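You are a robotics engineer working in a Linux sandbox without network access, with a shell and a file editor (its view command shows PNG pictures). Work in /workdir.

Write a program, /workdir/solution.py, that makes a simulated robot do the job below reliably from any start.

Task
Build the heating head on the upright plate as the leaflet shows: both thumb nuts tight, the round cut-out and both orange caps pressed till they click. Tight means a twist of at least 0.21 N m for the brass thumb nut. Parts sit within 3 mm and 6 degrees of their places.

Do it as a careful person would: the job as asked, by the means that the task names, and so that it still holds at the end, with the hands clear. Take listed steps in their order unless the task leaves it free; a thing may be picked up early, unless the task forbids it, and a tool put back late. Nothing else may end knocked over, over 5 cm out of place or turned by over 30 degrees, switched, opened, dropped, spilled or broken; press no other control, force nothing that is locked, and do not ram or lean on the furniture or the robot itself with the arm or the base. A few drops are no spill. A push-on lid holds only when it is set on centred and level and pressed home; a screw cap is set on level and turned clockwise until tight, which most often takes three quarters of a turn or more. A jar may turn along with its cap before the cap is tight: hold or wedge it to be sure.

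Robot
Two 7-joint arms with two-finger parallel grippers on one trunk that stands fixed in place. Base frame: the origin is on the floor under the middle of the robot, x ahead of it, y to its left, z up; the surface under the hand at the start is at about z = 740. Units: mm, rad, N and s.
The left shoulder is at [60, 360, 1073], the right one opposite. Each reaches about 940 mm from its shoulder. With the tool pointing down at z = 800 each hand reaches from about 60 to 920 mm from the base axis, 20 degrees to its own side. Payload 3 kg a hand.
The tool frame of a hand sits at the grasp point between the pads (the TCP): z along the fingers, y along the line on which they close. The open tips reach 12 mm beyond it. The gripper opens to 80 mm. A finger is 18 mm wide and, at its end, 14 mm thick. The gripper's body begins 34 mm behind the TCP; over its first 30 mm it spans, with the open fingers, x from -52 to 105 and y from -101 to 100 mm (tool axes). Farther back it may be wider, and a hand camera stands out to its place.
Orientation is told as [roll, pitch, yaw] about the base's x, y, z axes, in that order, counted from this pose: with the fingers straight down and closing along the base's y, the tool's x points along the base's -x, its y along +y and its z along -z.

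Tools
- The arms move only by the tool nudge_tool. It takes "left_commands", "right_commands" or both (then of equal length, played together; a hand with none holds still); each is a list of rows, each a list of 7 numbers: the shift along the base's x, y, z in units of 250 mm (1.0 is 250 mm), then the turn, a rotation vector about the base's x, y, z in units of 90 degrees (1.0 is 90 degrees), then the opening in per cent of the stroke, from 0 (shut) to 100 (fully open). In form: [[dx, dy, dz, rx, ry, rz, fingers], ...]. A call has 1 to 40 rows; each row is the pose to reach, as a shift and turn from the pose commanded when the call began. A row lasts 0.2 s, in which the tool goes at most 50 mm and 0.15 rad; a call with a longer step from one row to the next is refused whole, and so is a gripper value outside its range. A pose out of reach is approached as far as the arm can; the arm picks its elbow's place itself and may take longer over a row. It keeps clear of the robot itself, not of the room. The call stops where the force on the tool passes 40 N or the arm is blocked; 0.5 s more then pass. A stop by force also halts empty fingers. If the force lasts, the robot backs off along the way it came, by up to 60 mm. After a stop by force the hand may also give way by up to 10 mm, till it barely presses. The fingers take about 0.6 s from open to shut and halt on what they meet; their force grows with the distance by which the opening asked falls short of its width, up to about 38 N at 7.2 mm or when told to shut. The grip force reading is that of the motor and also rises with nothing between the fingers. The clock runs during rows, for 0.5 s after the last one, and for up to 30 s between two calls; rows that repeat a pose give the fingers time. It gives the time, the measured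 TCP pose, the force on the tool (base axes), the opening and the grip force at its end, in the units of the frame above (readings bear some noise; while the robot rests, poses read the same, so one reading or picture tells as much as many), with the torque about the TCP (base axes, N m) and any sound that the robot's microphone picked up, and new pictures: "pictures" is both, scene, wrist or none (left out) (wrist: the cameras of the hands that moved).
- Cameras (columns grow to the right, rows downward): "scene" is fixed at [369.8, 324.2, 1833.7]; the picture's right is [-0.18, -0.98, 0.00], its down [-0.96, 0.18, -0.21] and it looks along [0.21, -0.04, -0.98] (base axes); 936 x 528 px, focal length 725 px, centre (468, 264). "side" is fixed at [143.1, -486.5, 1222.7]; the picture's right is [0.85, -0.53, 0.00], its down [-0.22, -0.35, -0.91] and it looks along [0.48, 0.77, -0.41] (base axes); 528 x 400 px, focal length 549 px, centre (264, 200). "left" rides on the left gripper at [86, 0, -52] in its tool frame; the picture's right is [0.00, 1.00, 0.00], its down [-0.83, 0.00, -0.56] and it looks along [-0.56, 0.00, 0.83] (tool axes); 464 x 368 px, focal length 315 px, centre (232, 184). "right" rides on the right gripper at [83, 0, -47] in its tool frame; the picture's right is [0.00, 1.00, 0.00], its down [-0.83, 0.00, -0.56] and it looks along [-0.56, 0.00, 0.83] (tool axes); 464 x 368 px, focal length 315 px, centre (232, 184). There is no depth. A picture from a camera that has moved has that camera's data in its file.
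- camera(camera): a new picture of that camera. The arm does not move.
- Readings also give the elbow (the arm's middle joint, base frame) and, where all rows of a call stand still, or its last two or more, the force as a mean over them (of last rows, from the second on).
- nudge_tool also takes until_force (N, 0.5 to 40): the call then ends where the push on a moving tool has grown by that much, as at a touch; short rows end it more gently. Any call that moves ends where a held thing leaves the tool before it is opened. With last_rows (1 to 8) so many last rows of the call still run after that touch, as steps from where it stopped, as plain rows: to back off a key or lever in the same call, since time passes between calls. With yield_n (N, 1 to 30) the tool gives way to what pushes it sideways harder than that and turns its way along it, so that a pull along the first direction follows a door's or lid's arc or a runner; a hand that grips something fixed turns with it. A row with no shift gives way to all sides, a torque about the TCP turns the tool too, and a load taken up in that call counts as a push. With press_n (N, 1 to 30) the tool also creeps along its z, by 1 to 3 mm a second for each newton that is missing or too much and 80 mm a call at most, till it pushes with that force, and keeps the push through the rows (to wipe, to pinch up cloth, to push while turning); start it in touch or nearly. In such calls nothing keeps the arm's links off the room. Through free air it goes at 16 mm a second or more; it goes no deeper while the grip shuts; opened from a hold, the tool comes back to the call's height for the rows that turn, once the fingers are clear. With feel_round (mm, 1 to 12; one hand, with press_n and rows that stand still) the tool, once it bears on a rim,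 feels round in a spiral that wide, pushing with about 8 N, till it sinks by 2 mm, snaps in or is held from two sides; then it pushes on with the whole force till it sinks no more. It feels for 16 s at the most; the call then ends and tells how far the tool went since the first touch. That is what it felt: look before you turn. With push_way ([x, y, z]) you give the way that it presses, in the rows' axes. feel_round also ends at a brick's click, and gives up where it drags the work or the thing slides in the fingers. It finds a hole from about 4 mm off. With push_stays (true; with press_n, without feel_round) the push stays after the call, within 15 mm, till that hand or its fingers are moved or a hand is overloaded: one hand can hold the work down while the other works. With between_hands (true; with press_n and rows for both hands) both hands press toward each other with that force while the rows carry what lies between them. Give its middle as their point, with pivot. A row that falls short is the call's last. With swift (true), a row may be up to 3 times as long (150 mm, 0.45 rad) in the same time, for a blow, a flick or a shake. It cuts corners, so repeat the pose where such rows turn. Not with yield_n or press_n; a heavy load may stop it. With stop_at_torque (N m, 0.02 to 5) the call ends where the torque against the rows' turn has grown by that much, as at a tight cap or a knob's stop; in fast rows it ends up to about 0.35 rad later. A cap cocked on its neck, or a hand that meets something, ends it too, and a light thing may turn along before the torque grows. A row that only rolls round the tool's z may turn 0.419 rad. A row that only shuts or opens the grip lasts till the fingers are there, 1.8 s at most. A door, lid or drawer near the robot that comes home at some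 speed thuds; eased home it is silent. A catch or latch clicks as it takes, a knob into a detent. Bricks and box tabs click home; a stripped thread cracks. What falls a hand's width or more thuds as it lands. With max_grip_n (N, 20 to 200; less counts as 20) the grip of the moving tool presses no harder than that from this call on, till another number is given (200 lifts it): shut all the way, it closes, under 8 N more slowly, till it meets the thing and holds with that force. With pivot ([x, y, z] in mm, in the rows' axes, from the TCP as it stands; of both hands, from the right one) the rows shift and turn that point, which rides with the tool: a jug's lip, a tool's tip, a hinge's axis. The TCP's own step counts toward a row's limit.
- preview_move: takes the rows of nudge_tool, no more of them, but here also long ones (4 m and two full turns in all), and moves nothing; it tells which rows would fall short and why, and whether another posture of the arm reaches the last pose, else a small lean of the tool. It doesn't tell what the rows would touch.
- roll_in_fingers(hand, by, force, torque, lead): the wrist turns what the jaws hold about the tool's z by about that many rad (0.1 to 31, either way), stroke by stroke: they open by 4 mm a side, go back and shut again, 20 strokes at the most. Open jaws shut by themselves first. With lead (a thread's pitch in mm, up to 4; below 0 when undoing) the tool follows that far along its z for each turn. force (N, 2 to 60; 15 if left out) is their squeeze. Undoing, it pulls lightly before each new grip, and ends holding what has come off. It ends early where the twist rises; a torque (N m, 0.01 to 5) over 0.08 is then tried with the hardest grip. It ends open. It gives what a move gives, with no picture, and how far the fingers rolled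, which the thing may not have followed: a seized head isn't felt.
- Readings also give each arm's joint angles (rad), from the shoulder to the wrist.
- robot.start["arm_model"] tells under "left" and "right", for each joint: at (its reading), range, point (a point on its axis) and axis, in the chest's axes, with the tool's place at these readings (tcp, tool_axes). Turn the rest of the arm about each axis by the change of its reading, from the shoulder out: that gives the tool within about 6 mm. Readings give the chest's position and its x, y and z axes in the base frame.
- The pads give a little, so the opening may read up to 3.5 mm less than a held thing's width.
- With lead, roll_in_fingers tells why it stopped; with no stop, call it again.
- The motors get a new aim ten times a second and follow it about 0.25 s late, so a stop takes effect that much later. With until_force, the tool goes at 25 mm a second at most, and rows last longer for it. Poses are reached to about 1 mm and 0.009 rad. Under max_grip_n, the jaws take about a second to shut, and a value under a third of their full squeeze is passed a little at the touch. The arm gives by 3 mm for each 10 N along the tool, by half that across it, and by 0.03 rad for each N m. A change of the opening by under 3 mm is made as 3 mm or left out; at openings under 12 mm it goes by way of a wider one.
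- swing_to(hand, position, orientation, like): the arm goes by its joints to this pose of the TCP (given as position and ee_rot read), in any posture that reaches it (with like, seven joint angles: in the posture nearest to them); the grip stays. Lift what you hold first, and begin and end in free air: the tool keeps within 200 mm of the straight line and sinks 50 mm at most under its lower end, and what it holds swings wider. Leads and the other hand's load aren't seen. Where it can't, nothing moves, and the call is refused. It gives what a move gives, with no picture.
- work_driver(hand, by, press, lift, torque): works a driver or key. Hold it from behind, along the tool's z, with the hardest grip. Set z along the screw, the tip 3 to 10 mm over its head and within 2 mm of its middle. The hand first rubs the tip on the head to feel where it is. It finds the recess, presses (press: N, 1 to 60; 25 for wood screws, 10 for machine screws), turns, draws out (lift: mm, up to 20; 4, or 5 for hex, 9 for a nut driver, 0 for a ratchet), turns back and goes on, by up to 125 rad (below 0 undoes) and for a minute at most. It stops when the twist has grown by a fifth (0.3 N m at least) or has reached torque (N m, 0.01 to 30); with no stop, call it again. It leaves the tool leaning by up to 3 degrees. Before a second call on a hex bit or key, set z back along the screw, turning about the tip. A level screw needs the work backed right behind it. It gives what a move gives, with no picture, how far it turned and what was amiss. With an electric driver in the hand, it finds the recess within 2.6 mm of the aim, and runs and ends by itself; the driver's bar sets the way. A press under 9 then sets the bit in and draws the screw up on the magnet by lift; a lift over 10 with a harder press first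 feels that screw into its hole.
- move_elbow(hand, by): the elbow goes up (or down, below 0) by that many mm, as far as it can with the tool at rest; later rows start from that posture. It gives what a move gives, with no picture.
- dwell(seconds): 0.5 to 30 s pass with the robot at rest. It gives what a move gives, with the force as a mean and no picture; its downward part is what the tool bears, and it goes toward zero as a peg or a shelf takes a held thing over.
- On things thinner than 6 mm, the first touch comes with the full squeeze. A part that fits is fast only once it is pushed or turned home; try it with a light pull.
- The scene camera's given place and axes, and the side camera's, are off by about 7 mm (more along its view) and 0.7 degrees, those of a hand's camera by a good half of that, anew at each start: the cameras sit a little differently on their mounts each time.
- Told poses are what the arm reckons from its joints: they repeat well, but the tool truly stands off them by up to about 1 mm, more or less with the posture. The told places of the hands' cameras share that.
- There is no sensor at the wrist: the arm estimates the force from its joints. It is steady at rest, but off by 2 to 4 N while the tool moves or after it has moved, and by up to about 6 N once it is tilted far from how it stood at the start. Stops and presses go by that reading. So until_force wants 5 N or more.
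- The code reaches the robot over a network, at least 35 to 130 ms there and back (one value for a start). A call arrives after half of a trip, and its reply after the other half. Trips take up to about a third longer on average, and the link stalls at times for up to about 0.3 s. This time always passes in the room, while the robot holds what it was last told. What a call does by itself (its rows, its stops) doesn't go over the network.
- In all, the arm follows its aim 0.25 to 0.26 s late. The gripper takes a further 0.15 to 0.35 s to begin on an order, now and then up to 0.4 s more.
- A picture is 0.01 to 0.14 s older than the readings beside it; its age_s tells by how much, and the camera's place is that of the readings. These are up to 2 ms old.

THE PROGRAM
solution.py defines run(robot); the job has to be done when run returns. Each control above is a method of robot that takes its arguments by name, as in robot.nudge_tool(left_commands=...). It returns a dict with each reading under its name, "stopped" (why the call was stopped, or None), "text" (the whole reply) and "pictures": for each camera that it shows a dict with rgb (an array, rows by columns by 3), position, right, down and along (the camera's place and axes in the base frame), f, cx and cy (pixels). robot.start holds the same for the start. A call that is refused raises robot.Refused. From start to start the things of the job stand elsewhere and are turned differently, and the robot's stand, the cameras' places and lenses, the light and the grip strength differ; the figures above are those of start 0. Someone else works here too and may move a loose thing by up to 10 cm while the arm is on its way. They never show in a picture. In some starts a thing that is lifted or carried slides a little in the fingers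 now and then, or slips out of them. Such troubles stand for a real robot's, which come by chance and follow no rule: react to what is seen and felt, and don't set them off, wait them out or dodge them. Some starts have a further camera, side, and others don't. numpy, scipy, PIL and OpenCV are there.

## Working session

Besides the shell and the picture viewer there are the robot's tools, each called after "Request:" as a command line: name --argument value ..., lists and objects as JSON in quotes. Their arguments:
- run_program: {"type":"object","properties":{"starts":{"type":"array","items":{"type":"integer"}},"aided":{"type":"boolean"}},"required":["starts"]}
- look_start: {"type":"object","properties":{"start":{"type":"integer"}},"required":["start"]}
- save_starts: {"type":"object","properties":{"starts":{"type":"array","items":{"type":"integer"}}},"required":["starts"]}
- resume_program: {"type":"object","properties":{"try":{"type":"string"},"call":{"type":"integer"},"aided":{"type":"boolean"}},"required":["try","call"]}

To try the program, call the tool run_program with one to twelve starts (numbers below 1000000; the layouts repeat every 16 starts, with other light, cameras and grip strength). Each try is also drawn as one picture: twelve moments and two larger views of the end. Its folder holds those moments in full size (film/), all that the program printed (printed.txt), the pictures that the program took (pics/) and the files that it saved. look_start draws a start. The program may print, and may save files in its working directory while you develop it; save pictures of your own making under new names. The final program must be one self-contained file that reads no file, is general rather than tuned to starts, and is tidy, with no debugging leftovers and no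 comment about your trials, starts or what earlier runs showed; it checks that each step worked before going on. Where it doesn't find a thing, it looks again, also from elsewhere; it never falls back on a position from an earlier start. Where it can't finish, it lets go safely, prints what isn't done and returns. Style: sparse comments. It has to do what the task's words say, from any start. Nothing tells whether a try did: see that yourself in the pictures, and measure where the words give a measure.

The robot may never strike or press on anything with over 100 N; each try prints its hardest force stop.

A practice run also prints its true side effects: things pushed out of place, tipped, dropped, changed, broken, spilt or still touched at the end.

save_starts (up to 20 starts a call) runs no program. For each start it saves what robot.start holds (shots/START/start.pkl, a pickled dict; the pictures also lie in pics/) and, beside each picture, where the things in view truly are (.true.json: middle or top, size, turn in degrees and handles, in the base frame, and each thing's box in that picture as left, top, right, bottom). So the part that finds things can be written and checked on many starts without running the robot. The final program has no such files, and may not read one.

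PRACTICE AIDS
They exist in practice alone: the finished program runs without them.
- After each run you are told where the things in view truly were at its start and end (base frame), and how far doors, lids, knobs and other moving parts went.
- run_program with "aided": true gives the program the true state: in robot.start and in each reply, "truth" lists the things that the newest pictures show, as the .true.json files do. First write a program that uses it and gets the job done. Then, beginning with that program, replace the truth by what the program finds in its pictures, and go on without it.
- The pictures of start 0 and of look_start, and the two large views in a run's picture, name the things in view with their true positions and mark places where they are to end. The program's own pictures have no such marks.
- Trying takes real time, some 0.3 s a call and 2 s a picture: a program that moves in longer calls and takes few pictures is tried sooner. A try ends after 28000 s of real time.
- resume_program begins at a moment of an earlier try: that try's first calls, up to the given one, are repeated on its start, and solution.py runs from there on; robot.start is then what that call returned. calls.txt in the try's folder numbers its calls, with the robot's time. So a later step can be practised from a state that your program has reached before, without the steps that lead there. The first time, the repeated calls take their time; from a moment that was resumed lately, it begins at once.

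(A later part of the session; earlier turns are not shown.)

```bash
cd /workdir && cat src/a_shapes.py
```

```text
"""Builds the heating head on the upright plate with the left arm.

A small segmentation network labels the hand camera's pictures, shape models are fitted to
those labels, and each part is picked and placed along collision-checked moves.
Units are mm, rad and N; a pose is a 4x4 matrix in the base frame.
"""
import base64
import itertools
import lzma
from dataclasses import dataclass
from functools import cache, cached_property

import cv2
import numpy as np
from scipy import ndimage
from scipy.spatial.transform import Rotation

cv2.setNumThreads(1)

# ---------------------------------------------------------------- poses

X, Y, Z = np.eye(3)
DEG = np.pi / 180


def pose(position=(0, 0, 0), rotation=None):
    result = np.eye(4)
    result[:3, 3] = position
    if rotation is not None:
        result[:3, :3] = rotation
    return result


def shift(x=0.0, y=0.0, z=0.0):
    return pose((x, y, z))


def spin(vector):
    return cv2.Rodrigues(np.asarray(vector, float))[0]


def turn(axis, angle):
    return pose(rotation=spin(np.multiply(axis, angle)))


def rotvec(matrix):
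    return Rotation.from_matrix(matrix[:3, :3]).as_rotvec()


def inverse(frame):
    back = frame[:3, :3].T
    return pose(-back @ frame[:3, 3], back)


def apply(frame, points):
    return np.asarray(points) @ frame[:3, :3].T + frame[:3, 3]


def norm(vector):
    return float(np.linalg.norm(vector))


def unit(vector):
    return np.asarray(vector, float) / max(norm(vector), 1e-9)


def angle_between(a, b):
    return float(np.arccos(np.clip(unit(a) @ unit(b), -1, 1)))


def wrap(angle):
    return (angle + np.pi) % (2 * np.pi) - np.pi


def heading(vector):
    return float(np.arctan2(vector[1], vector[0]))


# ---------------------------------------------------------------- shapes

CLASSES = ("background rubber base plate rod wood tube link sensor bead spacer shield pad "
           "flange tag washer nut cutout bush cap leaflet clutter").split()
SIDE, FACE, MARK = range(3)
TABLE, STUD, WELL, PIN = 740.0, 56.0, 37.0, 19.0
EITHER_WAY_UP = ("bead", "spacer", "washer", "pad")


class Mesh:
    """Triangles, each labelled with a class and with the kind of surface that it is."""

    def __init__(self, triangles, labels):
        self.triangles = np.asarray(triangles, float).reshape(-1, 3, 3)
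        self.labels = np.broadcast_to(labels, len(self.triangles))

    @cached_property
    def corners(self):
        """The corners of the box round it."""
        return np.array(list(itertools.product(*zip(self.triangles.min((0, 1)), self.triangles.max((0, 1))))))

    @cached_property
    def samples(self):
        """Some points spread evenly over it, and their classes."""
        points = (np.array([(6, 1, 1), (1, 6, 1), (1, 1, 6)]) / 8 @ self.triangles).reshape(-1, 3)
        chosen, distances = [0], np.full(len(points), np.inf)
        while len(chosen) < 50:
            distances = np.minimum(distances, np.linalg.norm(points - points[chosen[-1]], axis=1))
            chosen.append(distances.argmax())
        return points[chosen], self.labels[np.array(chosen) // 3] // 3

    def __add__(self, other):
        return join([self, other])

    def at(self, frame):
        return Mesh(apply(frame, self.triangles), self.labels)


def join(meshes):
    return Mesh(np.concatenate([m.triangles for m in meshes]), np.concatenate([m.labels for m in meshes]))


def label(name, kind):
    return CLASSES.index(name) * 3 + kind


def band(lower, upper, name, kind):
    """The surface between two closed loops that run counterclockwise about z."""
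    lower_next, upper_next = np.roll(lower, -1, 0), np.roll(upper, -1, 0)
    triangles = np.concatenate([np.stack([lower, lower_next, upper_next], 1),
                                np.stack([lower, upper_next, upper], 1)])
    area = np.cross(triangles[:, 1] - triangles[:, 0], triangles[:, 2] - triangles[:, 0])
    return Mesh(triangles[np.abs(area).sum(1) > 1e-6], label(name, kind))


def loop(outline, z):
    return np.column_stack([outline, np.full(len(outline), z)])


def circle(radius, count=24):
    angles = np.arange(count) * 2 * np.pi / count
    return np.column_stack([np.cos(angles), np.sin(angles)]) * radius * (1.006 if count == 24 else 1)


def rectangle(x, y, corner=0.0):
    signs = np.array([(1, 1), (-1, 1), (-1, -1), (1, -1)])
    if not corner:
        return signs * (x, y)
    angles = (np.arange(4)[:, None] + np.linspace(0, 1, 5)) * np.pi / 2
    arcs = np.stack([np.cos(angles), np.sin(angles)], -1) * corner
    return (arcs + signs[:, None] * (x - corner, y - corner)).reshape(-1, 2)


def lid(outline, z, name, kind, up=True):
    rim, centre = loop(outline, z), loop(outline * 0 + outline.mean(0), z)
    return band(rim, centre, name, kind) if up else band(centre, rim, name, kind)


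def prism(outline, low, high, name, ends=FACE):
    return (band(loop(outline, low), loop(outline, high), name, SIDE)
            + lid(outline, high, name, ends) + lid(outline, low, name, ends, False))


def lathe(name, profile, marks=(), count=24):
    """A turned shape from (radius, z) points; marks are the numbers of its marked segments."""
    return join([band(loop(circle(r0, count), z0), loop(circle(r1, count), z1), name,
                      MARK if i in marks else FACE if z0 == z1 else SIDE)
                 for i, ((r0, z0), (r1, z1)) in enumerate(zip(profile, profile[1:]))])


def sleeve(name, radius, height, bore, chamfer):
    return lathe(name, [(0, 0), (bore, 0), (radius - chamfer, 0), (radius, chamfer), (radius, height - chamfer),
                        (radius - chamfer, height), (bore, height), (0, height)], (0, 6))


def openings(name, holes, low, high):
    return join([lid(circle(radius) + (0, y), z, name, MARK, up)
                 for y, radius in holes for z, up in ((high + 0.05, True), (low - 0.05, False)) if np.isfinite(z)])


def four_holes(outer, inner):
    return [(-STUD, outer), (-PIN, inner), (PIN, inner), (STUD, outer)]


def rod(radius, low, high, tip):
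    return lathe("rod", [(radius, low), (radius, high - tip), (radius - 0.5 * tip, high), (0, high + 0.01)], count=12)


def element_mesh():
    angles = np.linspace(0, np.pi, 9)
    spokes = np.column_stack([0 * angles, -np.cos(angles), -np.sin(angles)])
    spokes = np.vstack([spokes[:1], spokes, spokes[-1:]])
    centres = spokes * PIN + (0, 0, PIN + 4)
    centres[[0, -1], 2] = 64
    section = circle(3.95, 12)
    rings = [c + section[:, :1] * X - section[:, 1:] * s for c, s in zip(centres, spokes)]
    pieces = [band(b, a, "tube", SIDE) for a, b in zip(rings, rings[1:])]
    for y in (-PIN, PIN):
        pieces += [lid(section + (0, y), 64, "tube", SIDE), rod(2, 64, 120, 2).at(shift(y=y))]
    return join(pieces)


def tag_mesh():
    ring = circle(8)
    blade = np.vstack([ring[18:], ring[:7], [(-19, 8), (-19, -8)]])
    return (prism(blade, 0, 1.8, "tag") + openings("tag", [(0, 3.4)], 0, 1.8)
            + prism(rectangle(5, 7.8, 2.5), -38, -19, "tag", SIDE).at(shift(z=5) @ turn(Y, 90 * DEG)))


def plate_mesh():
    """The origin lies in the middle of the top; the red dot faces -x and lies towards +y."""
    dot = lid(circle(7), 0, "plate", MARK).at(shift(-11.05, WELL, -14) @ turn(Y, -90 * DEG))
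    return join([prism(rectangle(11, 70), -74, 0, "plate"), dot,
                 openings("plate", [(-WELL, 3.5), (WELL, 4)], -np.inf, 0),
                 lid(rectangle(4.5, 23.5, 3), 0.05, "plate", MARK),
                 rod(2.95, 0, 48, 1.2).at(shift(y=STUD)), rod(2.95, 0, 48, 1.2).at(shift(y=-STUD))])


def holder_mesh():
    return prism(rectangle(21.5, 80.5), 10, 40, "plate") + prism(rectangle(45, 95), 0, 10, "base")


def board_mesh():
    pieces = [prism(rectangle(48, 84), 0, 8, "wood"), prism(rectangle(4, 5) + (8, 50), 8, 16, "wood", SIDE)]
    pieces += [prism(circle(2, 8) + (-28, y), 8, 13, "rod", SIDE) for y in (-66, -22, 22, 66)]
    for y in (-50, 50):
        pieces += [prism(circle(5, 12) + (26, y), 8, 16, "wood", SIDE),
                   prism(circle(2, 8) + (26, y), 16, 21, "rod", SIDE)]
    return join(pieces)


def rack_mesh():
    holes = openings("wood", [(-62, 4.8), (-22, 4.8), (22, 3.8), (62, 3.4)], -np.inf, 34).at(shift(-28))
    return prism(rectangle(48, 80), 0, 34, "wood") + holes + lid(rectangle(4.7, 24) + (30, 0), 34.05, "wood", MARK)


MESHES = {
    "plate": plate_mesh(), "holder": holder_mesh(), "rack": rack_mesh(), "board": board_mesh(),
    "leaflet": prism(rectangle(148.5, 210), -3, 0, "leaflet", SIDE).at(shift(z=5) @ turn(Y, -60 * DEG) @ shift(148.5)),
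    "element": element_mesh(), "tag": tag_mesh(),
    "link": lathe("link", [(0, 0), (2.7, 0.01), (3.5, 0.8), (3.5, 22), (6.5, 22.01), (6.5, 36.2), (5.7, 37), (0, 37)]),
    "sensor": lathe("sensor", [(0, 0), (2.2, 0.01), (3, 1), (3, 30)])
    + lathe("sensor", [(0, 30), (6.7, 30.01), (6.7, 41.7), (5.7, 42.5), (0, 42.51)], count=6)
    + lathe("sensor", [(3.9, 42.5), (3.9, 45.3), (3.3, 46), (0, 46)], (0, 1, 2)),
    "bead": sleeve("bead", 7.5, 13, 3.4, 0.7),
    "spacer": sleeve("spacer", 8, 18, 4.4, 0.7),
    "washer": sleeve("washer", 7.9, 1.8, 3.4, 0.2),
    "nut": lathe("nut", [(0, 0), (3.7, 0), (7, 0), (7, 5), (13.3, 5), (14, 5.7), (14, 14.3), (13.3, 15),
                         (3.7, 15), (0, 15)], (0, 8)),
    "cutout": lathe("cutout", [(0, 0), (7.2, 0), (8, 0.8), (8, 6), (8, 16.1), (7.3, 16.8), (2.5, 16.8), (2.5, 19.8),
                               (0, 19.81)], (0, 1, 2)),
    "bush": lathe("bush", [(0, 0), (3, 0), (4.5, 0), (4.5, 8), (7.5, 8), (7.5, 18.3), (6.8, 19), (3.4, 19),
                           (0, 19)], (0, 7)),
    "cap": lathe("cap", [(0, 0), (3.2, 0), (6.5, 0), (6.5, 14), (4.7, 16), (0, 16)], (0,)),
    "shield": prism(rectangle(26.5, 74), 10, 12, "shield") + openings("shield", four_holes(3.5, 5.4), 10, 12)
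    + join([prism(rectangle(1, 74) + (x, 0), 0, 10, "shield", SIDE) for x in (-25.5, 25.5)]),
    "pad": prism(rectangle(22, 72, 3), 0, 10, "pad") + openings("pad", four_holes(3.5, 5.4), 0, 10),
    "flange": prism(rectangle(25, 74, 6), 0, 10, "flange") + openings("flange", four_holes(3.5, 5.4), 0, 10)
    + openings("flange", [(0, 8.4)], -np.inf, 10)
    + join([prism(rectangle(21, 1) + (0, y), 10, 13, "flange", SIDE) for y in (-66.5, -45.5, 45.5, 66.5)]),
}


def finger_mesh():
    """The finger on the +y side of the tool frame, with the jaws shut."""
    across = turn(X, -90 * DEG)
    rubber = prism(rectangle(9, 9.2, 2.5) + (0, -2.9), 0, 7.6, "rubber", SIDE).at(across)
    tip = prism(rectangle(8.7, 9.2, 2.5) + (0, -2.9), 7.6, 12, "background", SIDE).at(across)
    knee, root = rectangle(8.7, 2.5) + (0, 10.1), rectangle(10.5, 4.5) + (0, 21)
    return rubber + tip + band(loop(root, -26), loop(knee, -6.3), "background", SIDE)


FINGER = finger_mesh()


def fingers(width):
    one = FINGER.at(shift(y=width / 2))
    return one + one.at(turn(Z, np.pi))


class Thing:
    """A shape at a pose in the base frame or, while it is held, in the tool frame."""

    def __init__(self, name, frame, held=False, shape=None):
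        self.name, self.pose, self.held, self.shape = name, frame, held, shape or MESHES[name]

    @property
    def mesh(self):
        return self.shape.at(self.pose)

    @property
    def centre(self):
        return apply(self.pose, self.shape.corners.mean(0))

    def move(self, twist):
        """Shifts it by the first three numbers and turns it about its centre by the last three."""
        self.pose = pose(self.centre + twist[:3], spin(twist[3:])) @ pose(-self.centre) @ self.pose


def expand(counts):
    """For runs of the given lengths: each item's run and its place in that run."""
    owner = np.repeat(np.arange(len(counts)), counts)
    return owner, np.arange(len(owner)) - (np.cumsum(counts) - counts)[owner]


def rasterize(triangles, focal, centre, size):
    """Per pixel, the number of the nearest triangle (-1 for none) and its inverse depth."""
    width, height = size
    u, v, w = (triangles @ np.array([[focal, 0, 0], [0, focal, 0], [*centre, 1]])).T
    ahead, rows = w.min(0) > 1, v / np.maximum(w, 1)
    top = np.where(ahead, np.ceil(rows.min(0)), 0).clip(0, height)
    bottom = np.where(ahead, np.floor(rows.max(0)), height).clip(-1, height - 1)
    ids = np.flatnonzero((bottom >= top) & (w.max(0) > 1) & (u.max(0) >= 0) & ((u - width * w).min(0) < 0))
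    u, v, w = u[:, ids], v[:, ids], w[:, ids]
    i, j = [1, 2, 0], [2, 0, 1]
    a, b, c = v[i] * w[j] - w[i] * v[j], w[i] * u[j] - u[i] * w[j], u[i] * v[j] - v[i] * u[j]
    volume = (c * w).sum(0)
    owner, row = expand(np.where(volume > 1e-3, bottom[ids] - top[ids] + 1, 0).astype(int))
    y = top[ids][owner] + row
    slope, offset = np.where(a == 0, 1e-12, a)[:, owner], b[:, owner] * y + c[:, owner]
    cut = -offset / slope
    left = np.ceil(np.where(slope > 0, cut, 0).max(0) - 1e-6).clip(0, width)
    right = np.floor(np.where(slope < 0, cut, width).min(0) + 1e-6).clip(-1, width - 1)
    step = slope.sum(0) / volume[owner] * 2.0 ** 30
    first = step * left + offset.sum(0) / volume[owner] * 2.0 ** 30
    span, column = expand((right - left + 1).clip(0).astype(int))
    keys = (first[span] + step[span] * column).astype(np.int64) << 20 | (ids[owner] + 1)[span]
    buffer = np.zeros(width * height, np.int64)
    np.maximum.at(buffer, (y * width + left).astype(int)[span] + column, keys)
    buffer = buffer.reshape(height, width)
    return (buffer & 0xFFFFF) - 1, (buffer >> 20) / 2.0 ** 30
```

```bash
cd /workdir && cat src/b_arm.py src/e_plan.py
```

```text
# ---------------------------------------------------------------- arm

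DOWN = pose(rotation=np.diag([-1.0, 1.0, -1.0]))
FULL_OPENING, TIP = 80.0, 12.0


def tool_pose(position, yaw=0.0, pitch=0.0, roll=0.0):
    """With the fingers down the camera lies towards -x; a positive pitch raises it."""
    return pose(position) @ turn(Z, yaw) @ turn(Y, pitch) @ turn(X, roll) @ DOWN


def blend(start, end, share):
    between = spin(rotvec(end @ inverse(start)) * share) @ start[:3, :3]
    return pose(start[:3, 3] + (end[:3, 3] - start[:3, 3]) * share, between)


def gap(start, end):
    return norm(end[:3, 3] - start[:3, 3]), norm(rotvec(end @ inverse(start)))


class Kinematics:
    def __init__(self, model, chest):
        self.zero = np.array(model["at"])
        self.axes = np.array([unit(axis) for axis in model["axis"]]) @ chest[:3, :3].T
        self.points = apply(chest, model["point"])
        self.tool = chest @ pose(model["tcp"], Rotation.from_matrix(np.transpose(model["tool_axes"])).as_matrix())
        self.low, self.high = np.transpose(model["range"])

    def forward(self, joints):
        """For rows of joint angles: the tool poses, and each joint's axis and a point on it."""
        frame = np.tile(np.eye(4), (len(joints), 1, 1))
        axes, points = np.empty((2, len(joints), 7, 3))
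        for i, (axis, point) in enumerate(zip(self.axes, self.points)):
            axes[:, i], points[:, i] = frame[:, :3, :3] @ axis, frame[:, :3, :3] @ point + frame[:, :3, 3]
            step = np.tile(np.eye(4), (len(joints), 1, 1))
            step[:, :3, :3] = Rotation.from_rotvec(np.outer(joints[:, i] - self.zero[i], axis)).as_matrix()
            step[:, :3, 3] = point - step[:, :3, :3] @ point
            frame = frame @ step
        return frame @ self.tool, axes, points

    def solve(self, targets):
        """Elbow-up postures for these tool poses, and each one's distance from trouble in rad."""
        targets = np.reshape(targets, (-1, 4, 4))
        offset = targets[:, :3, 3] - 200 * targets[:, :3, 2] - self.points[0]
        azimuth = np.arctan2(offset[:, 1], offset[:, 0])
        yaw = np.arctan2(-targets[:, 0, 1], targets[:, 1, 1])
        middle = (self.low[6] + self.high[6]) / 2
        joints = np.tile([0.0, 0.2, 0.0, 1.7, 0.0, 1.2, 0.0], (len(targets), 1))
        joints[:, 0], joints[:, 6] = -azimuth, wrap(yaw - azimuth - middle) + middle
        ease = np.array([1, 1, 0.15, 1, 1, 1, 1])
        for _ in range(20):
            frames, axes, points = self.forward(joints)
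            turned = Rotation.from_matrix(targets[:, :3, :3] @ frames[:, :3, :3].transpose(0, 2, 1))
            error = np.hstack([(targets[:, :3, 3] - frames[:, :3, 3]) / 400, turned.as_rotvec()])
            slopes = np.dstack([np.cross(axes, frames[:, None, :3, 3] - points) / 400, axes]) * ease[:, None]
            normal = slopes.transpose(0, 2, 1) @ slopes + 1e-3 * np.eye(6)
            step = ease * (slopes @ np.linalg.solve(normal, error[..., None]))[..., 0]
            joints = np.clip(joints + step / np.abs(step / 0.5).max(1, keepdims=True).clip(1), self.low, self.high)
        room = np.minimum(joints - self.low, self.high - joints).min(1)
        room = np.min([room, joints[:, 3] - 0.55, joints[:, 5] + 0.15], 0)
        return joints, np.where(np.abs(error).max(1) < 3e-3, room, -1.0)


class Arm:
    def __init__(self, robot, side):
        self.robot, self.side, self.reading = robot, side, robot.start
        self.opening, self.aim = self.width, self.pose

    def read(self, name):
        return np.array(self.reading[f"{self.side}_{name}"], float)

    @property
    def pose(self):
        return pose(self.read("position"), Rotation.from_euler("xyz", self.read("ee_rot")).as_matrix()) @ DOWN

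    @property
    def position(self):
        return self.read("position")

    @property
    def width(self):
        return float(self.read("width"))

    @property
    def force(self):
        return self.read("wrist_force")

    @property
    def joints(self):
        return self.read("joint angles")

    def call(self, control, **arguments):
        """Runs a control that leaves the tool at a place of its own choosing."""
        self.reading = getattr(self.robot, control)(hand=self.side, **arguments)
        self.aim = self.pose
        return self.reading["text"]

    def play(self, poses, **options):
        """One call with a row for each pose; tells why it ended early, if it did."""
        percent = np.clip(100 * self.opening / FULL_OPENING, 0, 100)
        rows = [[*(p[:3, 3] - self.aim[:3, 3]) / 250, *rotvec(p @ inverse(self.aim)) / (np.pi / 2), percent]
                for p in poses]
        self.reading = self.robot.nudge_tool(**{f"{self.side}_commands": np.array(rows).tolist()}, **options)
        distance, angle = gap(self.pose, poses[-1])
        stopped = self.reading["stopped"]
        if stopped or "press_n" in options or "yield_n" in options:
            self.aim = self.pose
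        elif distance > 1.3 + 0.3 * norm(self.force) or angle > 0.015:
            self.aim, stopped = self.pose, "off course"
        else:
            self.aim = blend(poses[-1], self.pose, 0.2 if norm(self.force) < 3 else 0)
        return stopped

    def move(self, *waypoints, step=40.0, rest=0, **options):
        """Straight lines through the waypoints; tells why the move ended early, if it did."""
        poses = [self.aim]
        for end in waypoints:
            start = poses[-1]
            distance, angle = gap(start, end)
            count = int(max(1, np.ceil(distance / step), np.ceil(angle / 0.13)))
            poses += [blend(start, end, (i + 1) / count) for i in range(count)]
        poses = poses[1:] + poses[-1:] * rest
        for first in range(0, len(poses), 36):
            stopped = self.play(poses[first:first + 36], **options)
            if stopped:
                return stopped
        return None

    def grip(self, opening, **options):
        self.opening = opening
        self.play([self.aim] * 2, **options)


# ---------------------------------------------------------------- free space

CORNER, CELLS = np.array([150, -400]), np.array([950, 1500])
PITCH_RANGE = (-31 * DEG, 50 * DEG)


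def surface(low, high, spacing):
    """Points over the faces of a box."""
    ticks = [np.linspace(a, b, int(np.ceil((b - a) / spacing)) + 1) for a, b in zip(low, high)]
    grid = np.stack(np.meshgrid(*ticks), -1).reshape(-1, 3)
    return grid[((grid == low) | (grid == high)).any(1)]


def finger_points(width, slack):
    """What the fingers sweep as they shut on a thing of that width, from `slack` further out."""
    inner, outer = width / 2, width / 2 + slack
    one = [surface((-9, inner, -6), (9, outer + 14, TIP), 3)]
    one += [surface((-10.5, inner + 0.3 * back, -back), (10.5, outer + min(26, 11 + 0.6 * back), -back), 4)
            for back in range(10, 36, 4)]
    return np.vstack([np.vstack(one), np.vstack(one) * (1, -1, 1)])


BODY = np.vstack([surface((-18, -101, -50), (18, 101, -34), 7), surface((-24, -101, -92), (24, 101, -56), 9),
                  surface((-53, -19, -80), (-24, 19, -42), 8), surface((24, -9, -72), (88, 9, -54), 8),
                  apply(pose((86, 0, -52)) @ turn(Y, -34 * DEG), surface((-12, -13, -23), (12, 13, 2), 7))])
BOWL = np.array([(np.cos(2.4 * i) * np.sin(a), np.sin(2.4 * i) * np.sin(a), -np.cos(a))
                 for i, a in enumerate(np.arccos(np.linspace(1, 0, 45)))])


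def link_points(kinematics, joints):
    """The underside of the wrist and the forearm, as a chain of balls."""
    tools, axes, points = kinematics.forward(joints)
    along, forearm, hinge, wrist = tools[:, :3, 2], axes[:, 4], axes[:, 5], points[:, 5]
    neck = tools[:, :3, 3] - 207 * along
    balls = [(neck + 80 * along, 46), (neck + 40 * along, 50), (neck, 54), ((neck + wrist) / 2, 54), (wrist, 55),
             (wrist + 40 * hinge, 55), (wrist + 80 * hinge, 52), (wrist + 75 * hinge + 60 * forearm, 40)]
    balls += [(wrist + back * forearm + 30 * hinge, 65) for back in (130, 190, 250)]
    return np.hstack([centre[:, None] + radius * BOWL for centre, radius in balls])


class Terrain:
    """The height of all that stands about. A hand that is clear of it is also clear further up."""

    def __init__(self, things, clutter):
        points = join([thing.mesh for thing in things]).triangles
        depth = 1e4 / (points[..., 2:] - 600)
        _, near = rasterize(np.dstack([(points[..., 1::-1] - CORNER[::-1]) * depth, depth]), 1, (0, 0), CELLS[::-1])
        self.maps = {0: np.maximum(600 + 1e4 * near, clutter).astype(np.float32)}

    def heights(self, points, margin=0):
        if margin not in self.maps:
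            disc = np.hypot(*np.indices((2 * margin + 1,) * 2) - margin) < margin + 0.4
            self.maps[margin] = cv2.dilate(self.maps[0], disc.astype(np.uint8))
        cells = (points[..., :2] - CORNER + 0.5).astype(int).clip(0, CELLS - 1)
        return self.maps[margin][cells[..., 0], cells[..., 1]]

    def sink(self, points, margin):
        return (self.heights(points, margin) - points[..., 2]).max(-1)

    def lift(self, tools, points, margin):
        """How far each tool pose has to rise for these points of it to be clear."""
        return self.sink(points @ tools[:, :3, :3].transpose(0, 2, 1) + tools[:, None, :3, 3], margin)

    def hand_lift(self, tools, width, slack, margin, headroom=1.0):
        return np.maximum(self.lift(tools, finger_points(width, slack), margin) + headroom,
                          self.lift(tools, BODY, margin + 3) + margin + 1)

    def arm_lift(self, kinematics, joints):
        return self.sink(link_points(kinematics, joints), 14) + 6


def raised(tools, lifts):
    result = np.array(tools)
    result[..., 2, 3] += lifts
    return result


def first_fit(tools, costs, terrain, kinematics):
    """The number of the cheapest tool pose that the arm takes with ease and with its links clear."""
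    best, order = (np.inf, None), np.argsort(costs)[:np.isfinite(costs).sum()]
    for first in range(0, min(len(order), 1500), 60):
        batch = order[first:first + 60]
        if costs[batch[0]] >= best[0]:
            break
        joints, room = kinematics.solve(tools[batch])
        total = costs[batch] + 10 * (0.35 - room).clip(0)
        total[(room < 0.08) | (terrain.arm_lift(kinematics, joints) > 0)] = np.inf
        if total.min() < best[0]:
            best = total.min(), batch[total.argmin()]
    return best


# ---------------------------------------------------------------- grasps

@dataclass
class Hold:
    """How a part is held: all in its own frame."""
    width: float
    zone: tuple
    tips: float
    across: np.ndarray = None
    centre: tuple = (0, 0)
    slides: tuple = (0, -3, 3, -6, 6)
    lean: float = 11 * DEG


LONG = {"across": X, "slides": (0, -10, 10, -22, 22, -35, 35, -46, 46, -56, 56)}
HOLDS = {
    "element": Hold(42, (66, 118), 102, Y, slides=(0,), lean=42 * DEG),
    "link": Hold(13, (22, 36.5), 26, lean=21 * DEG), "sensor": Hold(13, (30, 42), 32, lean=21 * DEG),
    "bead": Hold(15, (0.7, 12.3), 3), "spacer": Hold(16, (0.7, 17.3), 6),
    "shield": Hold(53, (0, 12), 1.5, **LONG), "pad": Hold(44, (0, 10), 1.5, **LONG),
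    "flange": Hold(50, (0, 10), 1.5, **LONG),
    "tag": Hold(15.5, (1, 9), 1.5, Y, (-28.5, 0)), "washer": Hold(16, (0, 1.8), -1, slides=(0, -3, 3)),
    "nut": Hold(28, (5.7, 14.3), 7), "cutout": Hold(16, (0.8, 16), 5), "bush": Hold(15, (8, 18.3), 9.5),
    "cap": Hold(13, (0, 14), 3),
}
CLEARANCES = ((5.0, 3, 0.0), (3.5, 2, 1.0), (2.0, 1, 3.0))


@dataclass
class Grasp:
    tool: np.ndarray
    opening: float
    cost: float


def overhang(tools):
    """How far the pads reach below the TCP."""
    return 9 * np.abs(tools[:, 2, 0]) - TIP * tools[:, 2, 2]


def righting_pitch(name, in_hand):
    """The hand's pitch at which a part that is held like this stands upright."""
    axis = in_hand[..., :3, 2]
    if name in EITHER_WAY_UP:
        axis = axis * np.where(axis[..., 2:] > 0, -1, 1)
    return np.arctan2(axis[..., 0], -axis[..., 2])


def grasp_candidates(thing):
    """Tool poses round a part, with what each costs by its awkwardness alone."""
    hold, axis = HOLDS[thing.name], thing.pose[:3, 2]
    across = np.cross(Z, axis) if hold.across is None else thing.pose[:3, :3] @ hold.across
    free = hold.across is None and abs(axis[2]) > 0.98
    yaws = np.arange(0, 360, 10) * DEG if free else heading(across) + np.add.outer((-90, 90), (0, -8, 8)).ravel() * DEG
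    pitches = np.array((0, -10, 10, -20, 20, -30, 30, 40, 50)) * DEG
    rolls = np.array((0, -7, 7, -14, 14)) * DEG
    yaw, pitch, roll, slide = (a.ravel() for a in np.meshgrid(yaws, pitches, rolls, hold.slides))
    tools = np.tile(np.eye(4), (len(yaw), 1, 1))
    tools[:, :3, :3] = Rotation.from_euler("ZXY", np.column_stack([yaw, roll, pitch])).as_matrix() @ DOWN[:3, :3]
    closing = tools[:, :3, 1]
    skew = np.arcsin(np.abs(closing @ axis).clip(0, 1)) if hold.across is None else np.arccos(
        np.abs(closing @ across).clip(0, 1))
    low, high = hold.zone
    line = apply(thing.pose, [(*hold.centre, z) for z in np.linspace(max(low, high - 18), high, 15)])
    way = thing.pose[:3, 1] if hold.across is X else np.column_stack([np.cos(yaw), np.sin(yaw), 0 * yaw])
    sideways = way * slide[:, None]
    tips = apply(thing.pose, (*hold.centre, hold.tips))[2] if axis[2] > 0.9 else line[:, 2].min() - 5
    tools[:, :3, 3] = line.mean(0) + sideways - (TIP - 2 if thing.name == "washer" else 3) * tools[:, :3, 2]
    tools[:, 2, 3] = tips + overhang(tools)
    lines = line + (sideways[:, None] if hold.across is X else np.zeros((len(yaw), 1, 1)))
    costs = 14 * skew + 1.5 * np.abs(pitch) + 3 * np.abs(roll) + np.abs(slide) * (0.06 if hold.across is X else 0.25)
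    keep = skew < 16 * DEG
    return tools[keep], lines[keep], costs[keep], np.abs(slide[keep])


def regrasp_costs(thing, tools, slides):
    """What it costs that a part cannot go straight to its place from these grasps."""
    hold = HOLDS[thing.name]
    in_hand = np.linalg.inv(tools) @ thing.pose
    pitch = righting_pitch(thing.name, in_hand)
    rest = pitch.clip(*PITCH_RANGE)
    up = np.column_stack([np.sin(rest), 0 * rest, -np.cos(rest)])
    foot = in_hand[:, :3, :3] @ (*hold.centre, 0) + in_hand[:, :3, 3]
    fall = (foot * up).sum(1) + 9 * np.abs(up[:, 0]) - TIP * up[:, 2] + 1
    fall = fall.clip(0) * (np.abs(pitch - rest) < 1) * (thing.name not in EITHER_WAY_UP)
    return ((np.abs(pitch) > hold.lean) | (slides > 25)) * (3 + 12 * np.abs(pitch - rest) + 0.6 * fall)


def plan_grasp(thing, terrain, kinematics, shunned=()):
    """The best way to take a part from a terrain that leaves it out; None if there is no room."""
    hold = HOLDS[thing.name]
    tools, lines, costs, slides = grasp_candidates(thing)
    for tool in shunned:
        costs += 3 * (np.abs(tools[:, :3, 1] @ tool[:3, 1]) > 0.93)
    length = min(hold.zone[1] - hold.zone[0], 18)
    headroom, best = (-0.5 if thing.name == "washer" else 1.0), None
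    order = np.argsort(costs)
    for batch in np.array_split(order, 1 + len(order) // 300):
        for slack, margin, penalty in CLEARANCES:
            if best and costs[batch[0]] + penalty >= best.cost:
                break
            lifts = terrain.lift(tools[batch], finger_points(hold.width, slack)[::5], margin) + headroom
            near = batch[lifts < (16 if thing.pose[2, 2] < 0.9 else hold.zone[1] - hold.tips)]
            if not len(near):
                continue
            poses = raised(tools[near], terrain.hand_lift(tools[near], hold.width, slack, margin, headroom).clip(0))
            local = (lines[near] - poses[:, None, :3, 3]) @ poses[:, :3, :3]
            share = ((np.abs(local[..., 0]) < 8) & (local[..., 2] > -6) & (local[..., 2] < TIP)).mean(1)
            total = costs[near] + penalty + regrasp_costs(thing, poses, slides[near])
            total += 5 * (1 - share * length / min(0.85 * length, 9)).clip(0)
            total[share * length < min(0.7 * length, 3.5)] = np.inf
            cost, index = first_fit(poses, total, terrain, kinematics)
            if index is not None and (not best or cost < best.cost):
                best = Grasp(poses[index], min(hold.width + 2 * slack, FULL_OPENING), cost)
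    return best


def plan_release(name, in_hand, goals, terrain, kinematics, most, costs=0.0):
    """The best tool pose that brings a held part to one of these poses, or at most `most` above it."""
    tools, best = np.asarray(goals) @ inverse(in_hand), None
    for slack, margin, penalty in ((3.0, 2, 0.0), (2.0, 1, 1.0)):
        lifts = terrain.hand_lift(tools, HOLDS[name].width, slack, margin, 0.3).clip(0)
        total = np.where(lifts <= most, costs + penalty + 0.15 * lifts, np.inf)
        cost, index = first_fit(raised(tools, lifts), total, terrain, kinematics)
        if index is not None and (not best or cost < best.cost):
            best = Grasp(raised(tools[index], lifts[index]), HOLDS[name].width + 2 * slack, cost)
    return best


def plan_route(start, joints, end, terrain, kinematics, opening, load):
    """Waypoints that rise, cross over and come down; they turn the wrist the way it can go."""
    path = kinematics.forward(np.linspace(joints, kinematics.solve(end)[0][0], 25))[0]
    path[:, :3, 3] += np.linspace(start[:3, 3] - path[0, :3, 3], end[:3, 3] - path[-1, :3, 3], len(path))
    path[0], path[-1] = start, end
    steps = np.array([gap(a, b) for a, b in zip(path, path[1:])]).sum(0)
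    margin = 3 if steps[0] < 10 and steps[1] < 0.1 else 14
    dense = np.array([blend(a, b, share) for a, b in zip(path, path[1:]) for share in (0, 0.33, 0.67)])
    points = np.vstack([finger_points(opening, 0)[::3], BODY, load])
    lifts = np.maximum(terrain.lift(dense, points, margin) + margin,
                       terrain.arm_lift(kinematics, kinematics.solve(path)[0]).repeat(3)[:-3] + 4)
    height = max(start[2, 3], end[2, 3], (dense[:, 2, 3] + lifts).max())
    count = int(np.clip(max(steps[0] / 36, steps[1] / 0.12) + 2, 2, len(path)))
    across = [blend(path[int(i)], path[min(int(i) + 1, len(path) - 1)], i % 1)
              for i in np.linspace(0, len(path) - 1, count)]
    return [raised(tool, height - tool[2, 3]) for tool in across] + [end]
```

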